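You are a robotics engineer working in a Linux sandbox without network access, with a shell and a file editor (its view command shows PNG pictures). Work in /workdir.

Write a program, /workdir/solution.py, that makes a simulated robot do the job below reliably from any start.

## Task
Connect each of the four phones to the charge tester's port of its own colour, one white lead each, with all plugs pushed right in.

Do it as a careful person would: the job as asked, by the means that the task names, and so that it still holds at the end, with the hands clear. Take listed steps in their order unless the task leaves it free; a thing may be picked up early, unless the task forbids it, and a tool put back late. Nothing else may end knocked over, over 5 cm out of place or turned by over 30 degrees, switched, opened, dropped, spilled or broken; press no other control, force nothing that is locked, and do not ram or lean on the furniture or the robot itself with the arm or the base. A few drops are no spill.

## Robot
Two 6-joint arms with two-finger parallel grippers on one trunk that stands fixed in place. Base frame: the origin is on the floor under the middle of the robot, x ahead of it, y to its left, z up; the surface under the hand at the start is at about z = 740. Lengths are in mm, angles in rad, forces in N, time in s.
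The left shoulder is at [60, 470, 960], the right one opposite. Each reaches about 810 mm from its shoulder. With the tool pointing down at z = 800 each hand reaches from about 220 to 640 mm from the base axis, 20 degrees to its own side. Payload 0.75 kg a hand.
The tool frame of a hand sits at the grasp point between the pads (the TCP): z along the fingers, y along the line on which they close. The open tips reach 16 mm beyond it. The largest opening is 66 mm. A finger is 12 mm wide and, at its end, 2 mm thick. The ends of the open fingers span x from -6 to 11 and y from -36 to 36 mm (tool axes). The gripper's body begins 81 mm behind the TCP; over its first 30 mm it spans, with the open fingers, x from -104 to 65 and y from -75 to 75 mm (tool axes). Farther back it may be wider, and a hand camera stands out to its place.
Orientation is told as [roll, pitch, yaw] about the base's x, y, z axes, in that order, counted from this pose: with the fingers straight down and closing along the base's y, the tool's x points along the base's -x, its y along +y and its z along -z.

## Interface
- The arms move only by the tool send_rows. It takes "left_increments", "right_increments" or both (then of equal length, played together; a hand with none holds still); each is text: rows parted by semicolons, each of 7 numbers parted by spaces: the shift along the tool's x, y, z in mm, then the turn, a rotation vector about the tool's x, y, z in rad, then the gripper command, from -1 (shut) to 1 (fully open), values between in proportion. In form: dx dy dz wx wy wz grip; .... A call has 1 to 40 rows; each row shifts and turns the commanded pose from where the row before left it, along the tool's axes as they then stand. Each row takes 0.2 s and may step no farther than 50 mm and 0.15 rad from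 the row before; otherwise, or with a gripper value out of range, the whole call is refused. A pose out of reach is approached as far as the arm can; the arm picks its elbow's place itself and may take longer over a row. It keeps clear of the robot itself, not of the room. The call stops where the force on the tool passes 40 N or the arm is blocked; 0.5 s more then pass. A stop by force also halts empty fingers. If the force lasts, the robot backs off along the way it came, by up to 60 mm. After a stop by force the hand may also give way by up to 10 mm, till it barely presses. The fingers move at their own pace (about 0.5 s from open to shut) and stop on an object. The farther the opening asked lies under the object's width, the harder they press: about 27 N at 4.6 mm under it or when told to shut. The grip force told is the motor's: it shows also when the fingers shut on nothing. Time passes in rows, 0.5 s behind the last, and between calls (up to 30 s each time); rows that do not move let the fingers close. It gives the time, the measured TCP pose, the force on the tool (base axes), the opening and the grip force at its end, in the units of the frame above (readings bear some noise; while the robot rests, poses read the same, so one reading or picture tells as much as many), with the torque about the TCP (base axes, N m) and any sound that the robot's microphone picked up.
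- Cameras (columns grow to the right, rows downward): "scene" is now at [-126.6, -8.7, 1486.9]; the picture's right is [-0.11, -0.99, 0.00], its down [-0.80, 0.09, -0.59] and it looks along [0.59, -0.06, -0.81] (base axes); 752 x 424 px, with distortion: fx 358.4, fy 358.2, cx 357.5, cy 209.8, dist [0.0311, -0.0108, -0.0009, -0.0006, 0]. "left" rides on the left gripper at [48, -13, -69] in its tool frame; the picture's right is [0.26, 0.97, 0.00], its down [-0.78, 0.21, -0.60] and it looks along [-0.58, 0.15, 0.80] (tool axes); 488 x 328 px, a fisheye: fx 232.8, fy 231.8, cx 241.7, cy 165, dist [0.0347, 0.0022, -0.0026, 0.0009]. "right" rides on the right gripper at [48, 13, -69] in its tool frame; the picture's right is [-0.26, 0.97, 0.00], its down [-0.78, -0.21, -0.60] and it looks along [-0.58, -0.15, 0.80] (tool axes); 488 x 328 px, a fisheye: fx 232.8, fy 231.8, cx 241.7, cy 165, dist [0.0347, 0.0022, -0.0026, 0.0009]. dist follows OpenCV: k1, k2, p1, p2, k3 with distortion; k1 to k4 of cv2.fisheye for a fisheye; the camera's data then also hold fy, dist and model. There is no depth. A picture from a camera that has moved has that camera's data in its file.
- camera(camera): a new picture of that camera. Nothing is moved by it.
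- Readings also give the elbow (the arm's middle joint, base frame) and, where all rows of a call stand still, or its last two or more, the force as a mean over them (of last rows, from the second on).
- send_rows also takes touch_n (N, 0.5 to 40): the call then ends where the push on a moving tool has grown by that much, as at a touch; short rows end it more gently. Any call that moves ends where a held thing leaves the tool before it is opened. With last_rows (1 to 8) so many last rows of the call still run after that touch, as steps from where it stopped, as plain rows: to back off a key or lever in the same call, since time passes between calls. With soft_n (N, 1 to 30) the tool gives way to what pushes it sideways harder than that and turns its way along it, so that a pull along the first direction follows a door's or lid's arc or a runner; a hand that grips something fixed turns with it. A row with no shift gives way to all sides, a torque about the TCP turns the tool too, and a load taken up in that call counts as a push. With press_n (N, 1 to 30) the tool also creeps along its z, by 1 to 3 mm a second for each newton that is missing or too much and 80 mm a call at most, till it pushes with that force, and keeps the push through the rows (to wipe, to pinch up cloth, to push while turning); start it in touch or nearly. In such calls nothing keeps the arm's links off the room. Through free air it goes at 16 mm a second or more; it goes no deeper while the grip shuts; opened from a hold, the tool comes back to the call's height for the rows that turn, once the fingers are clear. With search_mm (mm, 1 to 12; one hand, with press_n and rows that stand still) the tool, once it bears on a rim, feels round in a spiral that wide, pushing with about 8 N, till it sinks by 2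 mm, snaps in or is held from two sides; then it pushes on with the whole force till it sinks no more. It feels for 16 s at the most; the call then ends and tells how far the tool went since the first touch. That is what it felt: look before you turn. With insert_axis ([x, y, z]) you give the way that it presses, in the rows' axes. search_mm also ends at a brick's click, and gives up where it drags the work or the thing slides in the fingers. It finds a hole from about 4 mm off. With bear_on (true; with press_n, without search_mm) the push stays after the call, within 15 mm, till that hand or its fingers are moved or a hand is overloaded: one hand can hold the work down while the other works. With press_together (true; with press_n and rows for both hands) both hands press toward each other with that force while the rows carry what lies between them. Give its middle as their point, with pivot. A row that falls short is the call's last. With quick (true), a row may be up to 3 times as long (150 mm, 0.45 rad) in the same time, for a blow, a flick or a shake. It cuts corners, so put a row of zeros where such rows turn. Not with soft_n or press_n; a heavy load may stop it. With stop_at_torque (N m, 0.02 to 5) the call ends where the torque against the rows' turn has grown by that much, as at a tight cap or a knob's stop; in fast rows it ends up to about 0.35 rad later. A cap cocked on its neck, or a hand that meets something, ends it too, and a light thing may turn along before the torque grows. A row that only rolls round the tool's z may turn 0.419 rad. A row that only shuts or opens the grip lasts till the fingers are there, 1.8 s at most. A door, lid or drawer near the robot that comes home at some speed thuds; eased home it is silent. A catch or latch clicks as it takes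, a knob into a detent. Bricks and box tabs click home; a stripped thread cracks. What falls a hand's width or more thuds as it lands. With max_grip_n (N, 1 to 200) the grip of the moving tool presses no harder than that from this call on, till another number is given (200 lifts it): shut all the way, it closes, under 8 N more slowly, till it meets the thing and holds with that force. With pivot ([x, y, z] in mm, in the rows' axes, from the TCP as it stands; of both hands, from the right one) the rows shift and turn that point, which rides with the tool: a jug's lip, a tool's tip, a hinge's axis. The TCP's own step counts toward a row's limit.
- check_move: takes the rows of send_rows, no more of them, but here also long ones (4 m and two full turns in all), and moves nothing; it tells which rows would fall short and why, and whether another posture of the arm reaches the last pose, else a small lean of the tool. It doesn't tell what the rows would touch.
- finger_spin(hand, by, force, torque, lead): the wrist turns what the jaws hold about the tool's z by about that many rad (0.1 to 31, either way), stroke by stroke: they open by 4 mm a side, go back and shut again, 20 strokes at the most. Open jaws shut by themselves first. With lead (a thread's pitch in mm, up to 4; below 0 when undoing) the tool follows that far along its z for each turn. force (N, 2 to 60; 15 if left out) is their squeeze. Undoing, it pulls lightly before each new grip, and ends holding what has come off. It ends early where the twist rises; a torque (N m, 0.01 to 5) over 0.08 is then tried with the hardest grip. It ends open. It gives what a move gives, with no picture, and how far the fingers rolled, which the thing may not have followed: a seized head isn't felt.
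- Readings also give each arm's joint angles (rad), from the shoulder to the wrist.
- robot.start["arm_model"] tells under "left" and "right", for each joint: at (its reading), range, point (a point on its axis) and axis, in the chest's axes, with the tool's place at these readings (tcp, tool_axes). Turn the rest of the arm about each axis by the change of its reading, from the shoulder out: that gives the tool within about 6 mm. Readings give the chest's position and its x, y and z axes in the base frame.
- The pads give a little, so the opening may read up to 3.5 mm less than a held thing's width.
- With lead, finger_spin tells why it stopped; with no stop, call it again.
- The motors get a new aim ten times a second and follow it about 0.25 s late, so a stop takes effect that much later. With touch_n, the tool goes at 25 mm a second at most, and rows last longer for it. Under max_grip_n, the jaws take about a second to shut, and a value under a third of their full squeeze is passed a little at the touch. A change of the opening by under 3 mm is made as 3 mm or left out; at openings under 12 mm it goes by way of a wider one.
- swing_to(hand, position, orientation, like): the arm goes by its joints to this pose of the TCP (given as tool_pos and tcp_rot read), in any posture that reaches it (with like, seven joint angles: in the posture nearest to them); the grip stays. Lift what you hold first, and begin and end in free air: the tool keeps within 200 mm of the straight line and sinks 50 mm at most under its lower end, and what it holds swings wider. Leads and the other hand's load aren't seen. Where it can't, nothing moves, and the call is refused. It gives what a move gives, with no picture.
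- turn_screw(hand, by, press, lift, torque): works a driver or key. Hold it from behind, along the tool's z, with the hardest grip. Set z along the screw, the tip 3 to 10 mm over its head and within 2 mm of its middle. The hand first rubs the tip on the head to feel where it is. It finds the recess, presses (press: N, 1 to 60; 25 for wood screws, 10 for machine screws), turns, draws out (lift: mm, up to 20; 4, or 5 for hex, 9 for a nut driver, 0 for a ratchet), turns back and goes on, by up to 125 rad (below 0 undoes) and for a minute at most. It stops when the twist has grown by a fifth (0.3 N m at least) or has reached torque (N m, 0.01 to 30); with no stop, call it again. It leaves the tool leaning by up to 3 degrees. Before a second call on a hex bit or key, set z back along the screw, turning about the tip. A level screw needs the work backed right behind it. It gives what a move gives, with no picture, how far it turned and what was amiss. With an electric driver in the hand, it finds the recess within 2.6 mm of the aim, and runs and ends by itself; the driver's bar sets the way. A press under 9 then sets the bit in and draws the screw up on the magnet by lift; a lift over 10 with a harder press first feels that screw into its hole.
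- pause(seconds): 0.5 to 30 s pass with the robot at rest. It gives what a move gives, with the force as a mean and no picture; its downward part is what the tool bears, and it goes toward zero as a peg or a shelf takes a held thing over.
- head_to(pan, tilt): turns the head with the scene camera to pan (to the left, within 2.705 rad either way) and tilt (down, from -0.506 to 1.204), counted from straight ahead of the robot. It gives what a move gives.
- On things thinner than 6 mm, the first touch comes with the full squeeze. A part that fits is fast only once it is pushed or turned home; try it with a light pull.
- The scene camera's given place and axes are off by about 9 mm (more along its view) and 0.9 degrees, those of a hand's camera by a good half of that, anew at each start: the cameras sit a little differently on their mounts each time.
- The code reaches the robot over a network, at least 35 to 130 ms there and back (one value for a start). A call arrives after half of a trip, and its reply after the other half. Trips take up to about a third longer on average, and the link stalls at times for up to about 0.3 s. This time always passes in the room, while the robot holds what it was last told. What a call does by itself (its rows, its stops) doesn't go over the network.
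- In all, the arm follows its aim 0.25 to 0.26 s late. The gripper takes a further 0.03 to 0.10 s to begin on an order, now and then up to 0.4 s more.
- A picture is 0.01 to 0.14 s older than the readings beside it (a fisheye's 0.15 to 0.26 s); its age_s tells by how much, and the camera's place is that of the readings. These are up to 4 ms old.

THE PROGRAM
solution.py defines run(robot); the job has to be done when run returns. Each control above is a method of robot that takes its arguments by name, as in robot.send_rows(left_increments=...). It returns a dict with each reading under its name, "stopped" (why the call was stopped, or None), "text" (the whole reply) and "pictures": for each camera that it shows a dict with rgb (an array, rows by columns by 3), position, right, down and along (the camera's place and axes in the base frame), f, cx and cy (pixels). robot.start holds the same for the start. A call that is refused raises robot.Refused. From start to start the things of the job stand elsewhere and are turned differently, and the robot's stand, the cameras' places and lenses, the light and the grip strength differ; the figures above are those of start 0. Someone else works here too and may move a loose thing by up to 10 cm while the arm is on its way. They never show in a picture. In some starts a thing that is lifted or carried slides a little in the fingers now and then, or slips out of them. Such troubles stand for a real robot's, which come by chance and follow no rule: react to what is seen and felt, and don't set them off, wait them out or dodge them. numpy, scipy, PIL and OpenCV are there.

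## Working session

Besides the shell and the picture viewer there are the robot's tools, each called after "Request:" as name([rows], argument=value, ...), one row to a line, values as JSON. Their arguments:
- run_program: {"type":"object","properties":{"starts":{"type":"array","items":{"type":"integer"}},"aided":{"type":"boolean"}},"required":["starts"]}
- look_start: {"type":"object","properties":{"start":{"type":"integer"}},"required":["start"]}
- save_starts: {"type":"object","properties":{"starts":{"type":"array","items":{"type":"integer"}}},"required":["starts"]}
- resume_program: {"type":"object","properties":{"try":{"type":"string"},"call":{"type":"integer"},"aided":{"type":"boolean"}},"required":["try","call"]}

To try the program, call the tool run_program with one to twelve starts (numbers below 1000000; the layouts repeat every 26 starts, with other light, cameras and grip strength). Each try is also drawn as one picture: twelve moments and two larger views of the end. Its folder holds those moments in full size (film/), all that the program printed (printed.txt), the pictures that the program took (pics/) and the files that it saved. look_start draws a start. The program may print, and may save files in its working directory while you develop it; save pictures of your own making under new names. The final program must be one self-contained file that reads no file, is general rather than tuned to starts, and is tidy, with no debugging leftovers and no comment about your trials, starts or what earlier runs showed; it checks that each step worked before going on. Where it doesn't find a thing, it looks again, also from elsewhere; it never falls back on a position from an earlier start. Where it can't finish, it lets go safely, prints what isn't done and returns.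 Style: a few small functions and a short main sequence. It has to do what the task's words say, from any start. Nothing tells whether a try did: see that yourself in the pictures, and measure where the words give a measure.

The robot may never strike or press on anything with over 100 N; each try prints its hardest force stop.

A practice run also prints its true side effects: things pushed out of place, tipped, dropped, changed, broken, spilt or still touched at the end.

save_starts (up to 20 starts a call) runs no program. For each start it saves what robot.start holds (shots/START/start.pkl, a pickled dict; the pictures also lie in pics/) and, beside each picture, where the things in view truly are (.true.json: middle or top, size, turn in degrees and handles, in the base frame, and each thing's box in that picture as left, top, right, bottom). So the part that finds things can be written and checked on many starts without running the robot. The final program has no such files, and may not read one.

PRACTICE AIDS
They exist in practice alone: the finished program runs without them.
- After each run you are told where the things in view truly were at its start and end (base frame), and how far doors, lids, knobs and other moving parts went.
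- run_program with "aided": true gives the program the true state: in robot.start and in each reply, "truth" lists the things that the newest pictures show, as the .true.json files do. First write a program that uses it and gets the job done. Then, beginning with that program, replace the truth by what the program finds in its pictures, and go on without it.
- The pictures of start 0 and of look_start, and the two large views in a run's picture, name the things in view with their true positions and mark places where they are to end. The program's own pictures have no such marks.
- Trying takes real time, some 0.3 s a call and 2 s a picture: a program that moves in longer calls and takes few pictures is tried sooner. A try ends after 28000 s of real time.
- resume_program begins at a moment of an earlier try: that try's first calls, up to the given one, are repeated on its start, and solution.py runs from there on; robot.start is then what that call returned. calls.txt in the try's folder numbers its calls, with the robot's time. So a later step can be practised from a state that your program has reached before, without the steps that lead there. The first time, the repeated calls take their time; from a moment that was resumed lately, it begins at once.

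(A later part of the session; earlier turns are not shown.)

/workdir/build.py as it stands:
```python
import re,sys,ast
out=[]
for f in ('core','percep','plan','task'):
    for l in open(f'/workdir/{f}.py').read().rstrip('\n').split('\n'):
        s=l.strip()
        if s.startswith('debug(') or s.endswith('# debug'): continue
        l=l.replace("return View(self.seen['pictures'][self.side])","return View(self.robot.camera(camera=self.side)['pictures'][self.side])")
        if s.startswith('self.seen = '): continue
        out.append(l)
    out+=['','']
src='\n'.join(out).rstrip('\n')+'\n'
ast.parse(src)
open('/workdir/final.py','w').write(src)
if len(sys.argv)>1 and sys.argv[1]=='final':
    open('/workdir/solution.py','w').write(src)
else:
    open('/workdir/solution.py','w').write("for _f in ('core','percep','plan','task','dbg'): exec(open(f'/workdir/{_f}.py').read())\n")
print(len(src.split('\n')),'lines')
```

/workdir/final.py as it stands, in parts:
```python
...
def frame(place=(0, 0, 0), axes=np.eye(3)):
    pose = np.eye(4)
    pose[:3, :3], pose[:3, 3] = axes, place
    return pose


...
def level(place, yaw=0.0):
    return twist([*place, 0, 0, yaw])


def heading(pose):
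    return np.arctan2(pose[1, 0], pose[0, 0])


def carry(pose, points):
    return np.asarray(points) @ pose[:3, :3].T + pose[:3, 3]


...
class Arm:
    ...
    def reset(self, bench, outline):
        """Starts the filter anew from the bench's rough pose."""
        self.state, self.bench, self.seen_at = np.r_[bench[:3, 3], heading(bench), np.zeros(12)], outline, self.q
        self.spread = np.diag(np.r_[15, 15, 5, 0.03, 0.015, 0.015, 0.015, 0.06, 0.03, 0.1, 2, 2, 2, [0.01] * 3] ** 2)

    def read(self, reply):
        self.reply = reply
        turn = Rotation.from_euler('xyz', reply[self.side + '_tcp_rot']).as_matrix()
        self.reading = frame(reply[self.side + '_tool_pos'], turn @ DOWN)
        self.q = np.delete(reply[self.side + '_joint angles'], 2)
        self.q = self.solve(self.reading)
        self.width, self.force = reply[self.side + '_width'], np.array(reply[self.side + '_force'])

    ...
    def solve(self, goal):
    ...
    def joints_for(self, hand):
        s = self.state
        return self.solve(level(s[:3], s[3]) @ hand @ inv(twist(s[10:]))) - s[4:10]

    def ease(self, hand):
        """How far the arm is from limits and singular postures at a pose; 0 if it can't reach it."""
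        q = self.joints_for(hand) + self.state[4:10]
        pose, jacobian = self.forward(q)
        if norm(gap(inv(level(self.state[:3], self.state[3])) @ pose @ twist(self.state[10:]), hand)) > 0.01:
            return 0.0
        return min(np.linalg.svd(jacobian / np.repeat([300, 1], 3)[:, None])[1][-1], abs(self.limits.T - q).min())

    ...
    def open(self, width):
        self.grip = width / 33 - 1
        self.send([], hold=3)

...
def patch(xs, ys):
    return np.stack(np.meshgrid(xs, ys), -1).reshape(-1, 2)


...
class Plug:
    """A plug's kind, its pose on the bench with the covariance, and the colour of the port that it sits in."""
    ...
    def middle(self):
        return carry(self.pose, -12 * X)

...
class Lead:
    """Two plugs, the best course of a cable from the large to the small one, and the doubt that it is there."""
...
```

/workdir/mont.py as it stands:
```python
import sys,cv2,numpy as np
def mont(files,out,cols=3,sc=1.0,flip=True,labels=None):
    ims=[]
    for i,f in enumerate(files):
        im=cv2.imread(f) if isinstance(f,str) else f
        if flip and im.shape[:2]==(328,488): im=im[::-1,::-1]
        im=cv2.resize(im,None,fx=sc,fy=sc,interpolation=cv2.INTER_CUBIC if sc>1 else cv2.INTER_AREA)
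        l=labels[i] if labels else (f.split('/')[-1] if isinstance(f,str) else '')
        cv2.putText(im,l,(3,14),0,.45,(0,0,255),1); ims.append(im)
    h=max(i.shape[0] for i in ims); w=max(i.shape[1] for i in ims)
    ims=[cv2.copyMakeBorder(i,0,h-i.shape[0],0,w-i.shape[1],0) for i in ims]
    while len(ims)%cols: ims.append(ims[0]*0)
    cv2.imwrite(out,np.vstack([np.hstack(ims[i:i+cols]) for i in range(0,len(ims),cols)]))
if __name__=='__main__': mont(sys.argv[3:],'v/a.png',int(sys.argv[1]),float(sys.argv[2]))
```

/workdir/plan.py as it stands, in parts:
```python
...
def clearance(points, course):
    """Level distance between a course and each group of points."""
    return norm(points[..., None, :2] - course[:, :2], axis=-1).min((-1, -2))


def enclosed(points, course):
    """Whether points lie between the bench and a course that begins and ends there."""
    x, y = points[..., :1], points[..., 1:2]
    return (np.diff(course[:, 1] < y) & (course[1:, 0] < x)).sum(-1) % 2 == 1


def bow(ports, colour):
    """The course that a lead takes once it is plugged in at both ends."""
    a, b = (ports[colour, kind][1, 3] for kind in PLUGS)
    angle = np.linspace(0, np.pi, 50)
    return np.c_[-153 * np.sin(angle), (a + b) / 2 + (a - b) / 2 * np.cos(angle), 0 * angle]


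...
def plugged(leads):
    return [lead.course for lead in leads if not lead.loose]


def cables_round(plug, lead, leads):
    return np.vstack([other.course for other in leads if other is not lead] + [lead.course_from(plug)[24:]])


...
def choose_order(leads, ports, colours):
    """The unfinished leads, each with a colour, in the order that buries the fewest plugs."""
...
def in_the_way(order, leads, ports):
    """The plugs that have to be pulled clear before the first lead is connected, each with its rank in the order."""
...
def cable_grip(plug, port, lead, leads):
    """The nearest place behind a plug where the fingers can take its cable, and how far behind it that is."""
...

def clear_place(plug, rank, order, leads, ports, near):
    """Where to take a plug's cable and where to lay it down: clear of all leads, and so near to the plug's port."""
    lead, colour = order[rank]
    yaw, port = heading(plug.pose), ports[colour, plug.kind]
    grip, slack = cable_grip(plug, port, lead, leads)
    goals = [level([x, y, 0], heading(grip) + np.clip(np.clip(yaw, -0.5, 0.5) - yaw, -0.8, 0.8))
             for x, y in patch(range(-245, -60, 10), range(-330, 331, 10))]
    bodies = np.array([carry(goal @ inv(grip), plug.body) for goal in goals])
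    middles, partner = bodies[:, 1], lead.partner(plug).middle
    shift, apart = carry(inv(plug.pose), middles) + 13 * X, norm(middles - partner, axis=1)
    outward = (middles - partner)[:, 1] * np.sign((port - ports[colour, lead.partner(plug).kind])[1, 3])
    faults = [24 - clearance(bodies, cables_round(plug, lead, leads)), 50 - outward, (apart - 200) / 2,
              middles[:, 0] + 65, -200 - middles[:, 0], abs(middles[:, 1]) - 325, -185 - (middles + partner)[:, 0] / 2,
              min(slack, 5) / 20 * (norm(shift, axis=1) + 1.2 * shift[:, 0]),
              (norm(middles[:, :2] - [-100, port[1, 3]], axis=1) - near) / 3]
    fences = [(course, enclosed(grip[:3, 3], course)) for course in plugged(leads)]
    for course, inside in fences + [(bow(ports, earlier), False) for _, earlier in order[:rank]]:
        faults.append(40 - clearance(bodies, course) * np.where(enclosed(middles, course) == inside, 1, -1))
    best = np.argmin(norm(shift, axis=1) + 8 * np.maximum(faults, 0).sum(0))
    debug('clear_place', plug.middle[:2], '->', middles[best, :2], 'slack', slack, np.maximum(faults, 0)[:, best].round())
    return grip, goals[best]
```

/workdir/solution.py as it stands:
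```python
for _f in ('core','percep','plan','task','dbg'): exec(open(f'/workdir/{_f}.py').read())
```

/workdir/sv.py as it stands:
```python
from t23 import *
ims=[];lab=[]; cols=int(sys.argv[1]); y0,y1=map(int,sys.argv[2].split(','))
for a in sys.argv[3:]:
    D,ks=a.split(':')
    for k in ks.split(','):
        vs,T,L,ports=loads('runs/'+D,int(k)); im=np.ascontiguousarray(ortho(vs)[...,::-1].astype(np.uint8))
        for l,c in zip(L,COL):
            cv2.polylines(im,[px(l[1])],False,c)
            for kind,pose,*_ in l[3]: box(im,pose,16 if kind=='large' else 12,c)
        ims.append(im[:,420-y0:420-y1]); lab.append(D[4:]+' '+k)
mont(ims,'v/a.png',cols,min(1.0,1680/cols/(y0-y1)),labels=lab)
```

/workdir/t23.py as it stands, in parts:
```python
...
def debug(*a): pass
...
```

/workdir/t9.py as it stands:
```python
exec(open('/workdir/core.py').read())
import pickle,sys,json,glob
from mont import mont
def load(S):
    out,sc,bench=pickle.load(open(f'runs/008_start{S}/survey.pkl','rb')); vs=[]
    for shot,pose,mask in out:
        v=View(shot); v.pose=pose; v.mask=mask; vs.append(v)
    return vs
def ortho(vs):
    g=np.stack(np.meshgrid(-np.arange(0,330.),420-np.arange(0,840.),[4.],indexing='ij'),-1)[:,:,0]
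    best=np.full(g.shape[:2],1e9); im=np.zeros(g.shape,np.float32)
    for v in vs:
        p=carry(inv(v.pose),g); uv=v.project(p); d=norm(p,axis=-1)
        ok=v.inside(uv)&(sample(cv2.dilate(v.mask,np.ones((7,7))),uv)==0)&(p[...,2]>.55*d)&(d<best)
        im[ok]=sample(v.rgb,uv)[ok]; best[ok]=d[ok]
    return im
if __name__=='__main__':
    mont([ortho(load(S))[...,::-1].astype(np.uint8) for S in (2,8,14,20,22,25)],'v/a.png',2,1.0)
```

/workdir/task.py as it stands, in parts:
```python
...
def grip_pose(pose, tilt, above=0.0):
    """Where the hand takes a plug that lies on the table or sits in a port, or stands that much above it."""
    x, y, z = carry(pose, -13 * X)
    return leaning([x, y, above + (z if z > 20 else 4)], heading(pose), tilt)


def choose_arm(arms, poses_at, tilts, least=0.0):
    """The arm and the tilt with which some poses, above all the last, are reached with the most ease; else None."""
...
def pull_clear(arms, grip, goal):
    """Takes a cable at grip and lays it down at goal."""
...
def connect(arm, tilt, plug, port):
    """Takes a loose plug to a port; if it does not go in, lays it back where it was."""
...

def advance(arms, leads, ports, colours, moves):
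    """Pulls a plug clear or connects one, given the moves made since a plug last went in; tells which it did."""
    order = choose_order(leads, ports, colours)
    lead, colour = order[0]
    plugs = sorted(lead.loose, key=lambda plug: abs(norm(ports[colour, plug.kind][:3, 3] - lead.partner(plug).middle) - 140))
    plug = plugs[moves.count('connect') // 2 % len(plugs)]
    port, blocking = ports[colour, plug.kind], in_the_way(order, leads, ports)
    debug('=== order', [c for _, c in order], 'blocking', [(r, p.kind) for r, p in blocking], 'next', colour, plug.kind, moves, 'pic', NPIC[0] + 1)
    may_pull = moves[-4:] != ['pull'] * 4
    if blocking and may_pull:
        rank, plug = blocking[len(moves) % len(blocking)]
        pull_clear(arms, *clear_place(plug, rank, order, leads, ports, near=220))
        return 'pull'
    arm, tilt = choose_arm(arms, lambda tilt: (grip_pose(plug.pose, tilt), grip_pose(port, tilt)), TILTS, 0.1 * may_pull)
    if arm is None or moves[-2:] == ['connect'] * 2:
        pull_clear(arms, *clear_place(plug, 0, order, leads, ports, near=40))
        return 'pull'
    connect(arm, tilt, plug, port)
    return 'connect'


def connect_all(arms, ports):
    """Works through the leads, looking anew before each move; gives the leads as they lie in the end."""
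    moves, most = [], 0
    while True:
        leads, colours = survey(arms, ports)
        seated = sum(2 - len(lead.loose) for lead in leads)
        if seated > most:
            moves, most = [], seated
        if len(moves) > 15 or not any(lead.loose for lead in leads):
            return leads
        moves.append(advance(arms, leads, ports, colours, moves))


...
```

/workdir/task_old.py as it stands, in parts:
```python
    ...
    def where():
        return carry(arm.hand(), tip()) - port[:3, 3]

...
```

```bash
cd /workdir && grep -E "^===|^clear_place|^grip|^SURVEY|^cable" runs/028_start22/dbg.txt | sed -n '/pic 33/,/pic 60/p' | sed -E "s/'pull', ?//g; s/  +/ /g; s/\[\('.*\('red'/('red'/" | cut -c1-150 | head -64; python sv.py 4 330,-130 028_start22:8,9,10,11,12,14,18,19
```

```text
=== order ['red'] blocking [] next red small [] pic 33
grip left 0.29 0.25 [0.33 0.29]
SURVEY 8 7 ('red', 2, 3, [[-151, 155]])]
=== order ['red'] blocking [] next red large [] pic 38
clear_place [-151.43 155.58] -> [-152.52 161.41] slack 0 [ 0. 0. 0. 0. 0. 0. 0. 0. 22. 0. 0. 0.]
grip left 0.3 0.25 [0.28 0.28]
cable width 2.6 [-0.9 5.7 10.3]
SURVEY 9 7 ('red', 2, 3, [[-152, 156]])]
=== order ['red'] blocking [] next red large ['pull'] pic 40
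clear_place [-152.58 156.96] -> [-152.13 162.04] slack 0 [ 0. 0. 0. 0. 0. 0. 0. 0. 22. 0. 0. 0.]
grip left 0.3 0.25 [0.27 0.29]
cable width 1.9 [-1.9 3.1 5.3]
SURVEY 10 7 ('red', 2, 3, [[-149, 159]])]
=== order ['red'] blocking [] next red large ['pull'] pic 42
clear_place [-149.79 159.59] -> [-152.12 162.04] slack 0 [ 0. 0. 0. 0. 0. 0. 0. 0. 22. 0. 0. 0.]
grip left 0.3 0.25 [0.28 0.29]
cable width 2.2 [-2.3 4.5 4.5]
SURVEY 11 7 ('red', 2, 3, [[-150, 159]])]
=== order ['red'] blocking [] next red large ['pull'] pic 44
clear_place [-150.18 159.69] -> [-152.92 160.77] slack 0 [ 0. 0. 0. 0. 0. 0. 0. 0. 22. 0. 0. 0.]
grip left 0.3 0.25 [0.28 0.28]
cable width 2.2 [1. 0.6 6.2]
SURVEY 12 7 ('red', 2, 4, [[-152, 159]])]
=== order ['red'] blocking [] next red large ['pull'] pic 46
clear_place [-152.9 159.01] -> [-152.28 161.77] slack 0 [ 0. 0. 0. 0. 0. 0. 0. 0. 22. 0. 0. 0.]
grip left 0.3 0.25 [0.27 0.28]
cable width 2.2 [ 0.6 -0.2 2.4]
SURVEY 13 7 ('red', 2, 3, [[-151, 156]])]
=== order ['red'] blocking [] next red large ['pull'] pic 48
clear_place [-151.93 156.55] -> [-152.12 162.04] slack 0 [ 0. 0. 0. 0. 0. 0. 0. 0. 22. 0. 0. 0.]
grip left 0.3 0.25 [0.28 0.29]
cable width 2.6 [-3.9 4.8 1.1]
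SURVEY 14 7 ('red', 2, 4, [[-151, 162]])]
=== order ['red'] blocking [] next red large ['pull'] pic 50
clear_place [-151.46 162. ] -> [-152.52 161.41] slack 0 [ 0. 0. 0. 0. 0. 0. 0. 0. 22. 0. 0. 0.]
grip left 0.3 0.25 [0.27 0.28]
cable width 2.2 [-2.6 4.4 1.2]
SURVEY 15 7 ('red', 2, 3, [[-153, 158]])]
=== order ['red'] blocking [] next red large ['pull'] pic 52
clear_place [-153.01 158.41] -> [-152.61 161.24] slack 0 [ 0. 0. 0. 0. 0. 0. 0. 0. 22. 0. 0. 0.]
grip left 0.3 0.25 [0.27 0.28]
cable width 2.6 [-2.2 1.9 1.7]
SURVEY 16 7 ('red', 2, 2, [[-153, 159]])]
=== order ['red'] blocking [] next red large ['pull'] pic 54
clear_place [-153.75 159.43] -> [-152.13 162.04] slack 0 [ 0. 0. 0. 0. 0. 0. 0. 0. 22. 0. 0. 0.]
grip left 0.3 0.25 [0.28 0.29]
cable width 2.6 [-3.3 5.4 5.4]
SURVEY 17 7 ('red', 2, 4, [[-148, 161]])]
=== order ['red'] blocking [] next red large ['pull'] pic 56
clear_place [-148.77 161.64] -> [-152.92 160.77] slack 0 [ 0. 0. 0. 0. 0. 0. 0. 0. 22. 0. 0. 0.]
grip left 0.3 0.25 [0.28 0.28]
cable width 2.2 [ 1.4 -0.9 1.4]
SURVEY 18 7 ('red', 2, 4, [[-153, 160]])]
=== order ['red'] blocking [] next red large ['pull'] pic 58
clear_place [-153.8 160.3] -> [-152.12 162.04] slack 0 [ 0. 0. 0. 0. 0. 0. 0. 0. 22. 0. 0. 0.]
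grip left 0.3 0.25 [0.28 0.29]
cable width 2.2 [0.6 1. 3. ]
SURVEY 19 7 ('red', 2, 4, [[-148, 158]])]
=== order ['red'] blocking [] next red large ['pull'] pic 60
```

View /workdir/v/a.png

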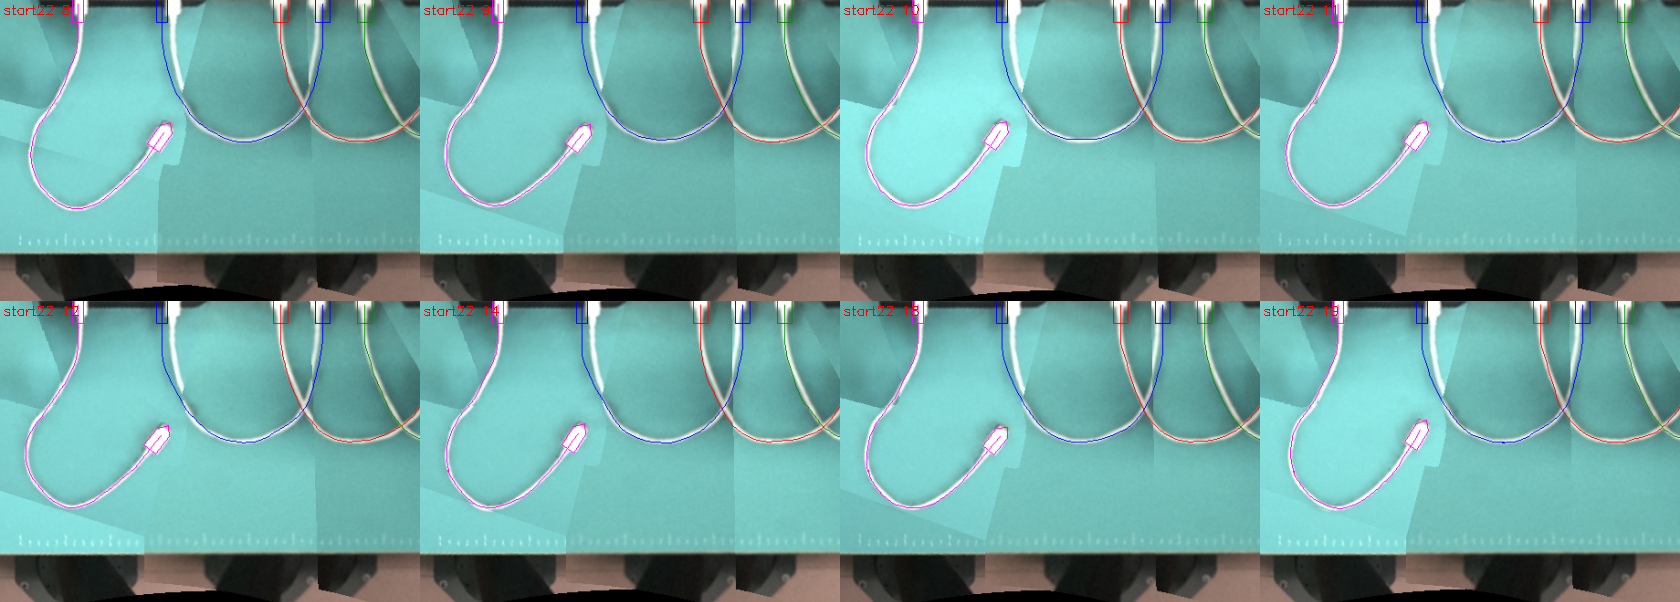

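```bash
cd /workdir && sed -n '/pic 60/,+2p' runs/028_start22/dbg.txt | cut -c1-150; cat > t47.py <<'E'
from t31 import *
import time
class R: start=pickle.load(open('shots/0/start.pkl','rb'))
def mk(x0,y0):
    A=[Arm(R,s) for s in ('left','right')]
    for a in A: a.reset(level([x0,y0,740]),None); a.q=a.solve(a.rest)
    return A
if __name__=='__main__':
  A=mk(528,-125); print(A[1].limits.T)
  port=frame([0,69,32])
  for a in A: print(a.side,np.array([a.ease(grip_pose(port,t)) for t in TILTS]))
  t0=time.time(); n=0
  for yaw in (-.6,-.3,0,.3):
    print('yaw',yaw)
    for x in (-100,-150,-190):
        print(x,np.array([max(min(2.5*A[1].ease(grip_pose(level([x,y,4],yaw)@frame(12*X),t)),A[1].ease(grip_pose(port,t))) for t in TILTS[::2]) for y in range(60,261,25)])); n+=9*6*2
  print((time.time()-t0)/n); print(A[1].joints_for(grip_pose(level([-151,155,4],-.6),.3)))
E
python t47.py; grep -B3 -A3 SHORT runs/028_start17/dbg.txt | cut -c1-250; grep -E "^===|^clear_place" runs/028_start17/dbg.txt | sed -n 5,13p | cut -c1-170;  python sv.py 5 200,-260 028_start17:3,4,5,6,7; cp v/a.png v/b.png; python sv.py 4 330,-130 028_start20:2,8,9,11
```

```text
=== order ['red'] blocking [] next red large ['pull', 'pull', 'pull', 'pull', 'pull', 'pull', 'pull', 'pull', 'pull', 'pull', 'pull'] pic 60
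grip right 0.17 0.02 [0.01 0.1 ]
right look 0.64 201 [ 0.41 -0.03  1.01 -0.04  0.1   0.03]
[[-3.05 -1.82  0.03 -3.05 -1.83 -3.05]
 [ 3.05  1.22  3.11  3.05  2.2   3.05]]
left [0. 0. 0. 0. 0. 0. 0. 0. 0. 0. 0. 0.]
right [0.1  0.14 0.17 0.2  0.22 0.24 0.25 0.26 0.26 0.27 0.27 0.26]
yaw -0.6
-100 [0.27 0.27 0.22 0.   0.   0.   0.   0.   0.  ]
-150 [0.27 0.27 0.27 0.23 0.   0.   0.   0.   0.  ]
-190 [0.27 0.27 0.27 0.27 0.2  0.   0.   0.   0.  ]
yaw -0.3
-100 [0.27 0.27 0.27 0.26 0.   0.   0.   0.   0.  ]
-150 [0.27 0.27 0.27 0.27 0.25 0.   0.   0.   0.  ]
-190 [0.27 0.27 0.27 0.27 0.27 0.14 0.   0.   0.  ]
yaw 0
-100 [0.27 0.27 0.27 0.27 0.27 0.07 0.   0.   0.  ]
-150 [0.27 0.27 0.27 0.27 0.27 0.27 0.01 0.   0.  ]
-190 [0.27 0.27 0.27 0.27 0.27 0.27 0.21 0.   0.  ]
yaw 0.3
-100 [0.27 0.27 0.27 0.27 0.27 0.27 0.16 0.   0.  ]
-150 [0.27 0.27 0.27 0.27 0.27 0.27 0.27 0.12 0.  ]
-190 [0.27 0.27 0.27 0.27 0.27 0.27 0.27 0.27 0.  ]
0.003351502028512366
[ 1.13  1.22  0.5  -0.3   1.46  1.77]
refit large 0.75 [-0.09 -0.2  -0.15 -0.12  0.51 -0.27] [-0.09 22.8  31.85 -0.12  0.51 -0.27]
SEAT [-0.09 -0.2  -0.15] 0.75 -0.3
TRUE right large [-0.09 -0.14 -0.04] -0.3 pitch 0.5 91 [767.0, 777.0]
SHORT ['right hand out of reach, approached as far as the arm can: row 3 (row 3: the arm is stretched; short by 11.0 mm and 0.0 rad)']
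grip left 0.61 0.23 [0.25]
left look 0.62 270 [-0.43  0.07 -0.18 -0.09  0.13  0.2 ]
refit large 0.79 [ 0.26 -0.21 -0.39  0.47  0.46  0.37] [ 0.26 69.54 31.61  0.47  0.46  0.37]
=== order ['yellow', 'green', 'blue'] blocking [] next yellow large [] pic 13
clear_place [-44.7   -9.45] -> [-67.54   0.14] slack 0 [0. 0. 0. 0. 0. 0. 0. 0. 0. 0.]
=== order ['yellow', 'green', 'blue'] blocking [] next yellow large ['pull'] pic 15
clear_place [-59.9   -5.97] -> [-67.54   0.2 ] slack 0 [0. 0. 0. 0. 0. 0. 0. 0. 0. 0.]
=== order ['yellow', 'green', 'blue'] blocking [] next yellow large ['pull', 'pull'] pic 17
clear_place [-65.49  -3.39] -> [-67.54  -0.44] slack 0 [0. 0. 0. 0. 0. 0. 0. 0. 0. 0.]
=== order ['yellow', 'green', 'blue'] blocking [] next yellow large ['pull', 'pull', 'pull'] pic 19
clear_place [-66.49  -2.09] -> [-67.55  -0.84] slack 0 [0. 0. 0. 0. 0. 0. 0. 0. 0. 0.]
=== order ['yellow', 'green', 'blue'] blocking [] next yellow large ['pull', 'pull', 'pull', 'pull'] pic 21
```

View /workdir/v/b.png

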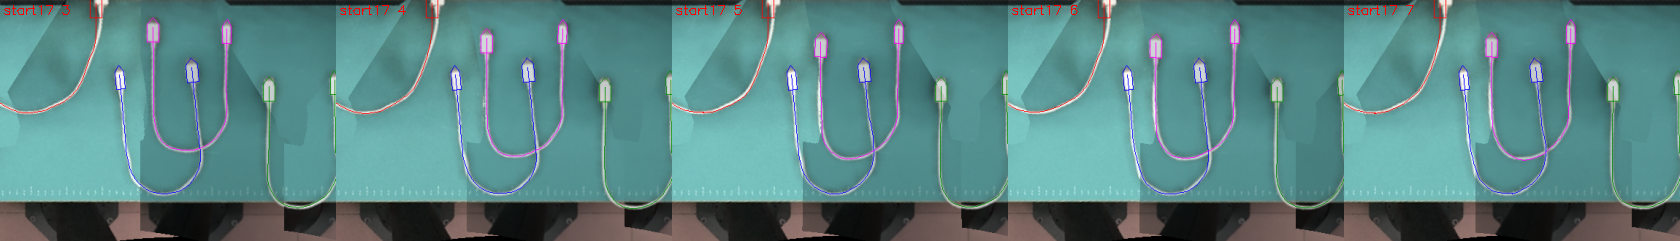

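View /workdir/v/a.png

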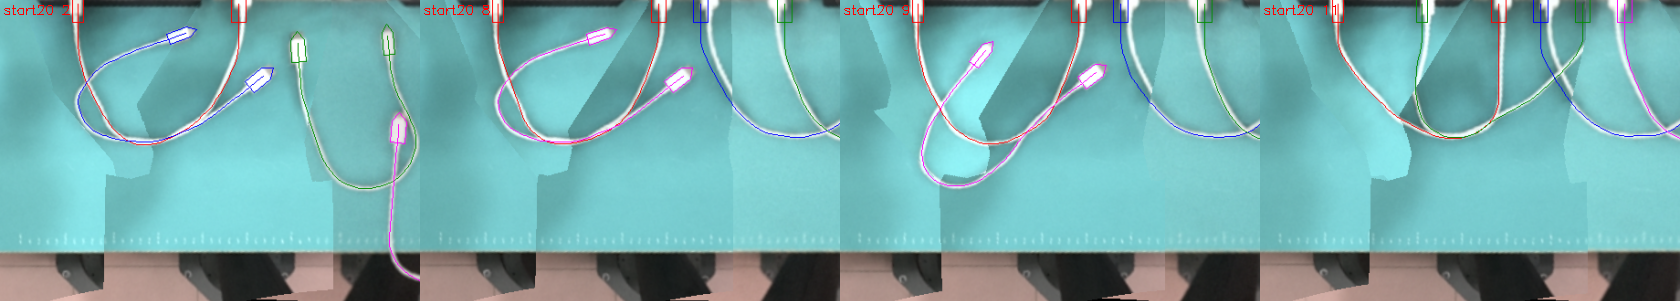

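```bash
cd /workdir && sed -n '/pic 13$/,/pic 26$/p' runs/028_start17/dbg.txt | grep -E "^===|^grip" | cut -c1-100 | awk '/^===/{n=0} n++<6'; sed -n '/pic 21$/,/pic 26$/p' runs/028_start17/dbg.txt | grep -E "^grip|^steer|^PUSH|^ENTER"| cut -c1-170 | tail -n 22; cat > t48.py <<'E'
from t47 import *
A=mk(528,-25)
for y in (23,-23):
  for a in A: print(y,a.side,np.array([a.ease(grip_pose(frame([0,y,32]),t)) for t in TILTS]))
for a in A: print('plug',a.side,np.array([a.ease(grip_pose(level([-33,-9,4]),t)) for t in TILTS]))
E
python t48.py
```

```text
=== order ['yellow', 'green', 'blue'] blocking [] next yellow large [] pic 13
grip right 0.3 0.25 [0.25 0.27]
=== order ['yellow', 'green', 'blue'] blocking [] next yellow large ['pull'] pic 15
grip right 0.3 0.25 [0.28 0.27]
=== order ['yellow', 'green', 'blue'] blocking [] next yellow large ['pull', 'pull'] pic 17
grip right 0.3 0.25 [0.27 0.27]
=== order ['yellow', 'green', 'blue'] blocking [] next yellow large ['pull', 'pull', 'pull'] pic 19
grip right 0.3 0.25 [0.27 0.27]
=== order ['yellow', 'green', 'blue'] blocking [] next yellow large ['pull', 'pull', 'pull', 'pull']
grip right 0.61 0.09 [0.26 0.11]
=== order ['yellow', 'green', 'blue'] blocking [] next yellow small [] pic 26
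grip right 0.61 0.09 [0.26 0.11]
steer [0.11 2.28 2.18] [ 0.21 -0.06  0.23] [ 3. -0. 10. -7. -8.  9.] [  4.  39.  -5. -25.  -6.  58.] [-4.2 -5.8  1.9]
steer [0.38 1.09 1.18] [0.31 0.22 0.06] [ 2. -0.  4.  3. -7.  1.] [ 2.  0. -8.  4.  3. -7.] [-2.5 -3.9  1.8]
steer [ 0.29  0.86 -0.43] [0.33 0.15 0.04] [  0.   0.   3.   8. -12.  -1.] [ -0.  21. -11.  -1. -10.   8.] [-4.8 -6.3  3.2]
steer [-1.01 -1.17 -0.39] [ 0.    0.17 -0.32] [-2. -2.  8.  2. -4.  7.] [-15.  24. -45.  11.   6. -28.] [-6.7 -8.1  1.4]
steer [ 0.13 -0.86 -0.02] [-0.13  0.29  0.08] [-4. -3.  7.  9. -2. -3.] [ -8.  12. -24.  11.   9. -14.] [-4.5 -8.3  1.3]
steer [ 0.26 -0.45 -0.26] [-0.05 -0.19  0.21] [-4. -6. 16.  3. -9.  0.] [ -8.  13. -35.  30.  21. -36.] [-6.4 -9.5  0.9]
steer [ 0.38 -0.24  0.22] [-0.05 -0.16  0.21] [ -5.  -9.  22.  -2. -14.   1.] [-4.  4. -6. -2. -3. -6.] [-5.8 -8.2  2.1]
steer [0.31 0.77 0.45] [ 0.34 -0.28 -0.49] [ -3.  -6.  17.  -7. -13.  15.] [-4.  5. -8. -0. -2. -8.] [-6.6 -8.9  1.4]
PUSH 5 [ 1.36 -0.13  0.03] [-7.7 -5.7  2. ] False None
PUSH 10 [2.91 0.29 0.  ] [-8.8 -0.8  0.1] False None
PUSH 15 [ 4.16  0.89 -0.15] [-14.4  -3.7   0.9] False None
PUSH 19 [ 5.29  1.22 -0.29] [-18.4  -0.4  -0.2] False None
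PUSH 23 [ 8.26  0.95 -0.16] [-17.5   0.7  -2.2] True None
PUSH 17 [9.97 0.85 0.15] [-21.5  -8.   -0.3] False None
PUSH -4 [9.59 0.04 0.36] [ 1.  -1.2  3.4] False None
ENTER large [-1.88  0.45 -0.13] [ 0.69 -0.63 -0.49] [10.27 -0.81 -0.14] 0 [ 1.  -1.2  3.4] True
23 left [0.   0.   0.   0.   0.   0.   0.   0.03 0.07 0.09 0.11 0.13]
23 right [0.   0.   0.   0.   0.   0.   0.02 0.06 0.09 0.11 0.13 0.15]
-23 left [0. 0. 0. 0. 0. 0. 0. 0. 0. 0. 0. 0.]
-23 right [0.05 0.1  0.14 0.17 0.2  0.22 0.23 0.24 0.25 0.26 0.26 0.26]
plug left [0.   0.   0.   0.   0.   0.   0.   0.   0.   0.   0.   0.02]
plug right [0.1  0.13 0.16 0.18 0.2  0.22 0.23 0.24 0.25 0.26 0.26 0.26]
```

```bash
cd /workdir && grep -E "^grip (left|right) 0.(61|57)" runs/0{16,20,22,27,28}_*/dbg.txt | sed 's/runs\///; s/\/dbg.txt:grip//' | awk '$4<0.17' | cut -c1-70 | sort -k4 -n | head -30; python - <<'E'
import json,glob,collections
C=collections.Counter()
for f in glob.glob('/workdir/shots/*/pics/*.true.json'):
    d=json.load(open(f)); d=d if isinstance(d,list) else d.get('things',d)
    for t in d:
        if t['name']=='green phone': C[(tuple(t['centre']),t.get('yaw'))]+=1
print(sorted(C.items()))
E
```

```text
028_start17 right 0.61 0.09 [0.11]
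028_start17 right 0.61 0.09 [0.26 0.11]
020_start31 left 0.61 0.1 [0.16 0.12]
016_start27 left 0.61 0.11
028_start20 left 0.57 0.11 [0.08 0.12]
020_start38 right 0.61 0.12 [0.14]
020_start38 right 0.61 0.12 [0.17 0.14]
022_start38 right 0.61 0.12 [0.17 0.14]
022_start1006 right 0.61 0.13 [0.32 0.15]
022_start38 left 0.61 0.13 [0.15]
028_start18 right 0.61 0.13 [0.32 0.15]
028_start20 right 0.61 0.13 [0.15]
016_start27 right 0.61 0.14
016_start36 right 0.57 0.14
016_start36 right 0.61 0.14
022_start1004 left 0.61 0.14 [0.15]
022_start1004 left 0.61 0.14 [0.24 0.15]
022_start1004 left 0.61 0.14 [0.26 0.15]
028_start18 left 0.61 0.14 [0.16]
016_start33 left 0.61 0.15
016_start33 left 0.61 0.15
020_start39 left 0.61 0.15 [0.07 0.16]
020_start39 left 0.61 0.15 [0.16]
020_start41 right 0.61 0.15 [0.16]
020_start41 right 0.61 0.15 [0.29 0.16]
022_start1001 left 0.61 0.15 [0.08 0.16]
022_start1001 left 0.61 0.15 [0.16]
022_start1006 left 0.61 0.15 [0.16]
027_start1006 left 0.61 0.15 [0.16]
028_start19 left 0.61 0.15 [0.17]
[(((546.0, 78.0, 769.0), -90.0), 12), (((546.0, 128.0, 769.0), -90.0), 15), (((546.0, 178.0, 769.0), -90.0), 21), (((596.0, 28.0, 769.0), -90.0), 15), (((596.0, 78.0, 769.0), -90.0), 15), (((596.0, 128.0, 769.0), -90.0), 75), (((596.0, 178.0, 769.0), -90.0), 24), (((596.0, 228.0, 769.0), -90.0), 15)]
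```

```bash
cd /workdir && python - <<'E'
def sub(f,a,b):
    s=open(f).read(); assert s.count(a)==1,(f,a,s.count(a)); open(f,'w').write(s.replace(a,b))
s=open('plan.py').read()
a=s.index('def clear_place(')
s=s[:a]+'''def clear_places(plug, rank, order, leads, ports, least, closer):
    """Where to take a plug's cable, and places to lay it down at, the best first.

    These are clear of all leads and that far off at least; with closer, they also line the plug up near its port.
    """
    lead, colour = order[rank]
    yaw, port = heading(plug.pose), ports[colour, plug.kind]
    grip, slack = cable_grip(plug, port, lead, leads)
    turn = np.clip((0 if closer else np.clip(yaw, -0.5, 0.5)) - yaw, -0.8, 0.8)
    goals = np.array([level([x, y, 0], heading(grip) + turn) for x, y in patch(range(-245, -60, 10), range(-330, 331, 10))])
    bodies = np.array([carry(goal @ inv(grip), plug.body) for goal in goals])
    middles, partner = bodies[:, 1], lead.partner(plug).middle
    shift = carry(inv(plug.pose), middles) + 13 * X
    far, apart = norm(shift, axis=1), norm(middles - partner, axis=1)
    outward = (middles - partner)[:, 1] * np.sign((port - ports[colour, lead.partner(plug).kind])[1, 3])
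    faults = [24 - clearance(bodies, cables_round(plug, lead, leads)), 50 - outward, (apart - 200) / 2, (least - far) / 3,
              middles[:, 0] + 65, -200 - middles[:, 0], abs(middles[:, 1]) - 325, -185 - (middles + partner)[:, 0] / 2,
              min(slack, 5) / 20 * (far + 1.2 * shift[:, 0]),
              (norm(middles[:, :2] - [-100, port[1, 3]], axis=1) - (40 if closer else 220)) / 3]
    fences = [(course, enclosed(grip[:3, 3], course)) for course in plugged(leads)]
    for course, inside in fences + [(bow(ports, earlier), False) for _, earlier in order[:rank]]:
        faults.append(40 - clearance(bodies, course) * np.where(enclosed(middles, course) == inside, 1, -1))
    costs = far + 8 * np.maximum(faults, 0).sum(0)
    debug('clear_place', plug.middle[:2], '->', middles[costs.argmin(), :2], 'slack', slack, np.maximum(faults, 0)[:, costs.argmin()].round())
    return grip, goals[costs.argsort()[:(costs < costs.min() + 150).sum()]]
'''
open('plan.py','w').write(s)
s=open('task.py').read()
a=s.index('def advance('); b=s.index('def connect_all(')
s=s[:a]+'''def handy_place(arms, plug, port, grip, goals):
    """The first goal for a cable from which one arm gets its plug to the port, even if the cable springs back a bit."""
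    options = [(arm, tilt) for arm in arms for tilt in TILTS[1::2] if arm.ease(grip_pose(port, tilt)) > 0.07]
    for goal in goals:
        move = goal @ inv(grip)
        pose = move @ plug.pose @ level([0, 0, 0], -0.5 * heading(move))
        if any(arm.ease(grip_pose(pose, tilt)) > 0.1 for arm, tilt in options):
            if goal is not goals[0] and norm(goal - goals[0]) > 0: debug('HANDY', pose[:2, 3])  # debug
            return goal
    debug('NOT HANDY')
    return goals[0]


def advance(arms, leads, ports, colours, moves):
    """Pulls a plug clear or connects one, given the moves made since a plug last went in; tells which it did."""
    order = choose_order(leads, ports, colours)
    lead, colour = order[0]
    plugs = sorted(lead.loose, key=lambda plug: abs(norm(ports[colour, plug.kind][:3, 3] - lead.partner(plug).middle) - 140))
    rank, plug = 0, plugs[moves.count('connect') // 2 % len(plugs)]
    may_pull = moves[-4:] != ['pull'] * 4
    blocking = in_the_way(order, leads, ports) if may_pull else []
    debug('=== order', [c for _, c in order], 'blocking', [(r, p.kind) for r, p in blocking], 'next', colour, plug.kind, moves, 'pic', NPIC[0] + 1)
    if blocking:
        rank, plug = blocking[len(moves) % len(blocking)]
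    port = ports[order[rank][1], plug.kind]
    if not blocking and moves[-2:] != ['connect'] * 2:
        arm, tilt = choose_arm(arms, lambda tilt: (grip_pose(plug.pose, tilt), grip_pose(port, tilt)), TILTS, 0.05 * may_pull)
        if arm:
            connect(arm, tilt, plug, port)
            return 'connect'
    grip, goals = clear_places(plug, rank, order, leads, ports, min(20 + 8 * len(moves), 60), closer=not blocking)
    pull_clear(arms, grip, handy_place(arms, plug, port, grip, goals))
    return 'pull'


'''+s[b:]
open('task.py','w').write(s)
E
cat t23.py | head -20; cat t16.py | head -12
```

```text
from t16 import *
import time
for f in('percep','plan'): exec(open(f'/workdir/{f}.py').read())
np.set_printoptions(precision=1,suppress=True,linewidth=170)
def debug(*a): pass
PORTLOG=[];ALT=[];MARGIN=[]
def prep(vs):
    for v in vs: v.white=whiteness(v)
    return vs
def all_surveys(pat='runs/014_*'):
    for f in sorted(glob.glob(pat+'/survey*.pkl')):
        yield f[5:-13],int(f[-6:-4]),loads(f[:-13],int(f[-6:-4]))
px=lambda p:np.c_[420-p[:,1],-p[:,0]].round().astype(np.int32)
COL=((0,0,255),(255,0,0),(0,140,0),(255,0,255))
def box(im,pose,w,c): cv2.polylines(im,[px(carry(pose,[[0,w/2,0],[9,0,0],[0,-w/2,0],[-24,-w/2,0],[-24,w/2,0]]))],True,c)
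def draw(vs,leads):
    im=np.ascontiguousarray(ortho(vs)[...,::-1].astype(np.uint8))
    for l,c in zip(leads,COL):
        cv2.polylines(im,[px(l.course)],False,c)
        for p in l.plugs: box(im,p.pose,p.width,c)
from t9 import *
def loads(D,k):
    out,T,done,ports=pickle.load(open(f'{D}/survey{k:02d}.pkl','rb')); vs=[]
    for shot,pose,mask in out:
        v=View(shot); v.pose=pose; v.mask=mask; vs.append(v)
    return vs,T,done,ports
if __name__=='__main__':
    import glob
    f=lambda D,i:cv2.resize(cv2.imread(glob.glob(f'{D}/o{i:03d}_*')[0]),(420,282))
    A,B='runs/009_start2','runs/009_start14'
    top=[ortho(loads(D,k)[0])[...,::-1].astype(np.uint8) for D,k in((A,0),(A,8),(A,11),(B,10))]
    bot=np.hstack([f(A,81),f(A,84),f(A,92),f(B,89)])
```

```bash
cd /workdir && cat > t49.py <<'E'
from t47 import *
import t31
G=t31.__dict__
def load(D,k):
    out,T,L,ports=pickle.load(open(f'runs/{D}/survey{k:02d}.pkl','rb')); leads=[]
    for colour,course,trace,ps in L:
        l=Lead.__new__(Lead); l.plugs=tuple(Plug(kind,pose,[1]*6,c) for kind,pose,_,c in ps); l.colour=colour; l.course=course; l.loose=[p for p in l.plugs if not p.colour]; leads.append(l)
    b=np.array(re.findall(r'\[([^\]]*)\]',[l for l in open(f'runs/{D}/dbg.txt') if l.startswith('bench')][0])[-1].split(),float)
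    return leads,ports,mk(478 if b[0]<503 else 528,round((b[1]-25)/50)*50+25)
Arm.can_reach=lambda *a:True; G['make_room']=lambda *a:0
G['connect']=lambda arm,tilt,plug,port: print('   connect',arm.side,round(tilt,2),plug.kind)
G['pull_clear']=lambda arms,grip,goal: print('   pull',grip[:2,3].round(),round(heading(grip),2),'->',goal[:2,3],round(heading(goal),2))
G['debug']=lambda *a: print('  ',*a) if a[0] in('clear_place','HANDY','NOT HANDY') else 0
if __name__=='__main__':
  for a in sys.argv[1:]:
    D,ks=a.split(':')
    for k in ks.split(','):
        leads,ports,A=load(D,int(k)); print(D,k); t=time.time()
        advance(A,leads,ports,[c for c in TESTER_PORTS if all(l.colour!=c for l in leads)],[])
        if time.time()-t>1.5: print('   time',round(time.time()-t,1))
E
python t49.py 028_start22:1,8 028_start17:0,3 022_start1006:0,10 028_start20:2,3,8 028_start19:2,5,8
```

```text
028_start22 1
   clear_place [ -52.66 -238.24] -> [ -72.12 -187.96] slack 0 [0. 0. 0. 0. 0. 0. 0. 0. 0. 0.]
   pull [ -84. -216.] -0.62 -> [-105. -170.] -0.5
028_start22 8
   connect right 0.17 large
028_start17 0
   clear_place [-117.79 -157.51] -> [-117.54 -179.33] slack 0 [0. 0. 0. 0. 0. 0. 0. 0. 0. 0. 0. 0. 0.]
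   pull [-156. -158.] 0.02 -> [-155. -180.] 0.02
028_start17 3
   connect right 0.61 large
022_start1006 0
   clear_place [-41.92 110.35] -> [-172.13  102.04] slack 0 [3. 0. 0. 0. 0. 0. 0. 0. 0. 0. 6.]
   pull [-74. 131.] -0.57 -> [-205.  120.] -0.5
022_start1006 10
   clear_place [-41.96 110.05] -> [-72.13 122.04] slack 0 [0. 0. 0. 0. 0. 0. 0. 0. 0. 0. 0.]
   pull [-74. 131.] -0.58 -> [-105.  140.] -0.5
028_start20 2
   clear_place [-144.15 -105.7 ] -> [-170.43 -146.36] slack 6 [1. 0. 0. 0. 0. 0. 0. 0. 5. 0. 0. 0.]
   pull [-220.  -99.] -0.09 -> [-245. -140.] -0.09
028_start20 3
   clear_place [-166.5  -118.17] -> [-195.82 -151.58] slack 2 [3. 0. 0. 0. 0. 0. 0. 0. 0. 0. 0. 0. 0.]
   pull [-217. -127.] 0.06 -> [-245. -160.] 0.06
028_start20 8
   clear_place [-39.09 135.19] -> [-72.92 163.23] slack 7 [0. 0. 0. 0. 0. 0. 0. 0. 0. 0. 0. 0. 0.]
   pull [-67. 212.] -0.97 -> [-145.  200.] -0.22
028_start19 2
   clear_place [-156.76  -83.28] -> [-168.37  -97.78] slack 2 [1. 0. 0. 1. 0. 0. 0. 0. 1. 0. 0.]
   pull [-204.  -65.] -0.33 -> [-215.  -80.] -0.33
028_start19 5
   clear_place [-62.95 -41.16] -> [-146.78  -51.54] slack 11 [0. 0. 0. 0. 0. 0. 0. 0. 1. 0. 0. 0.]
   pull [-162.   -8.] 0.25 -> [-245.  -20.] 0.26
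028_start19 8
   clear_place [-139.05   10.36] -> [-180.28  -26.12] slack 0 [0. 0. 0. 0. 0. 0. 0. 0. 0. 0. 0. 0. 0.]
   pull [-175.   -4.] 0.25 -> [-215.  -40.] 0.25
```

```bash
cd /workdir && python build.py
```

```text
1078 lines
```

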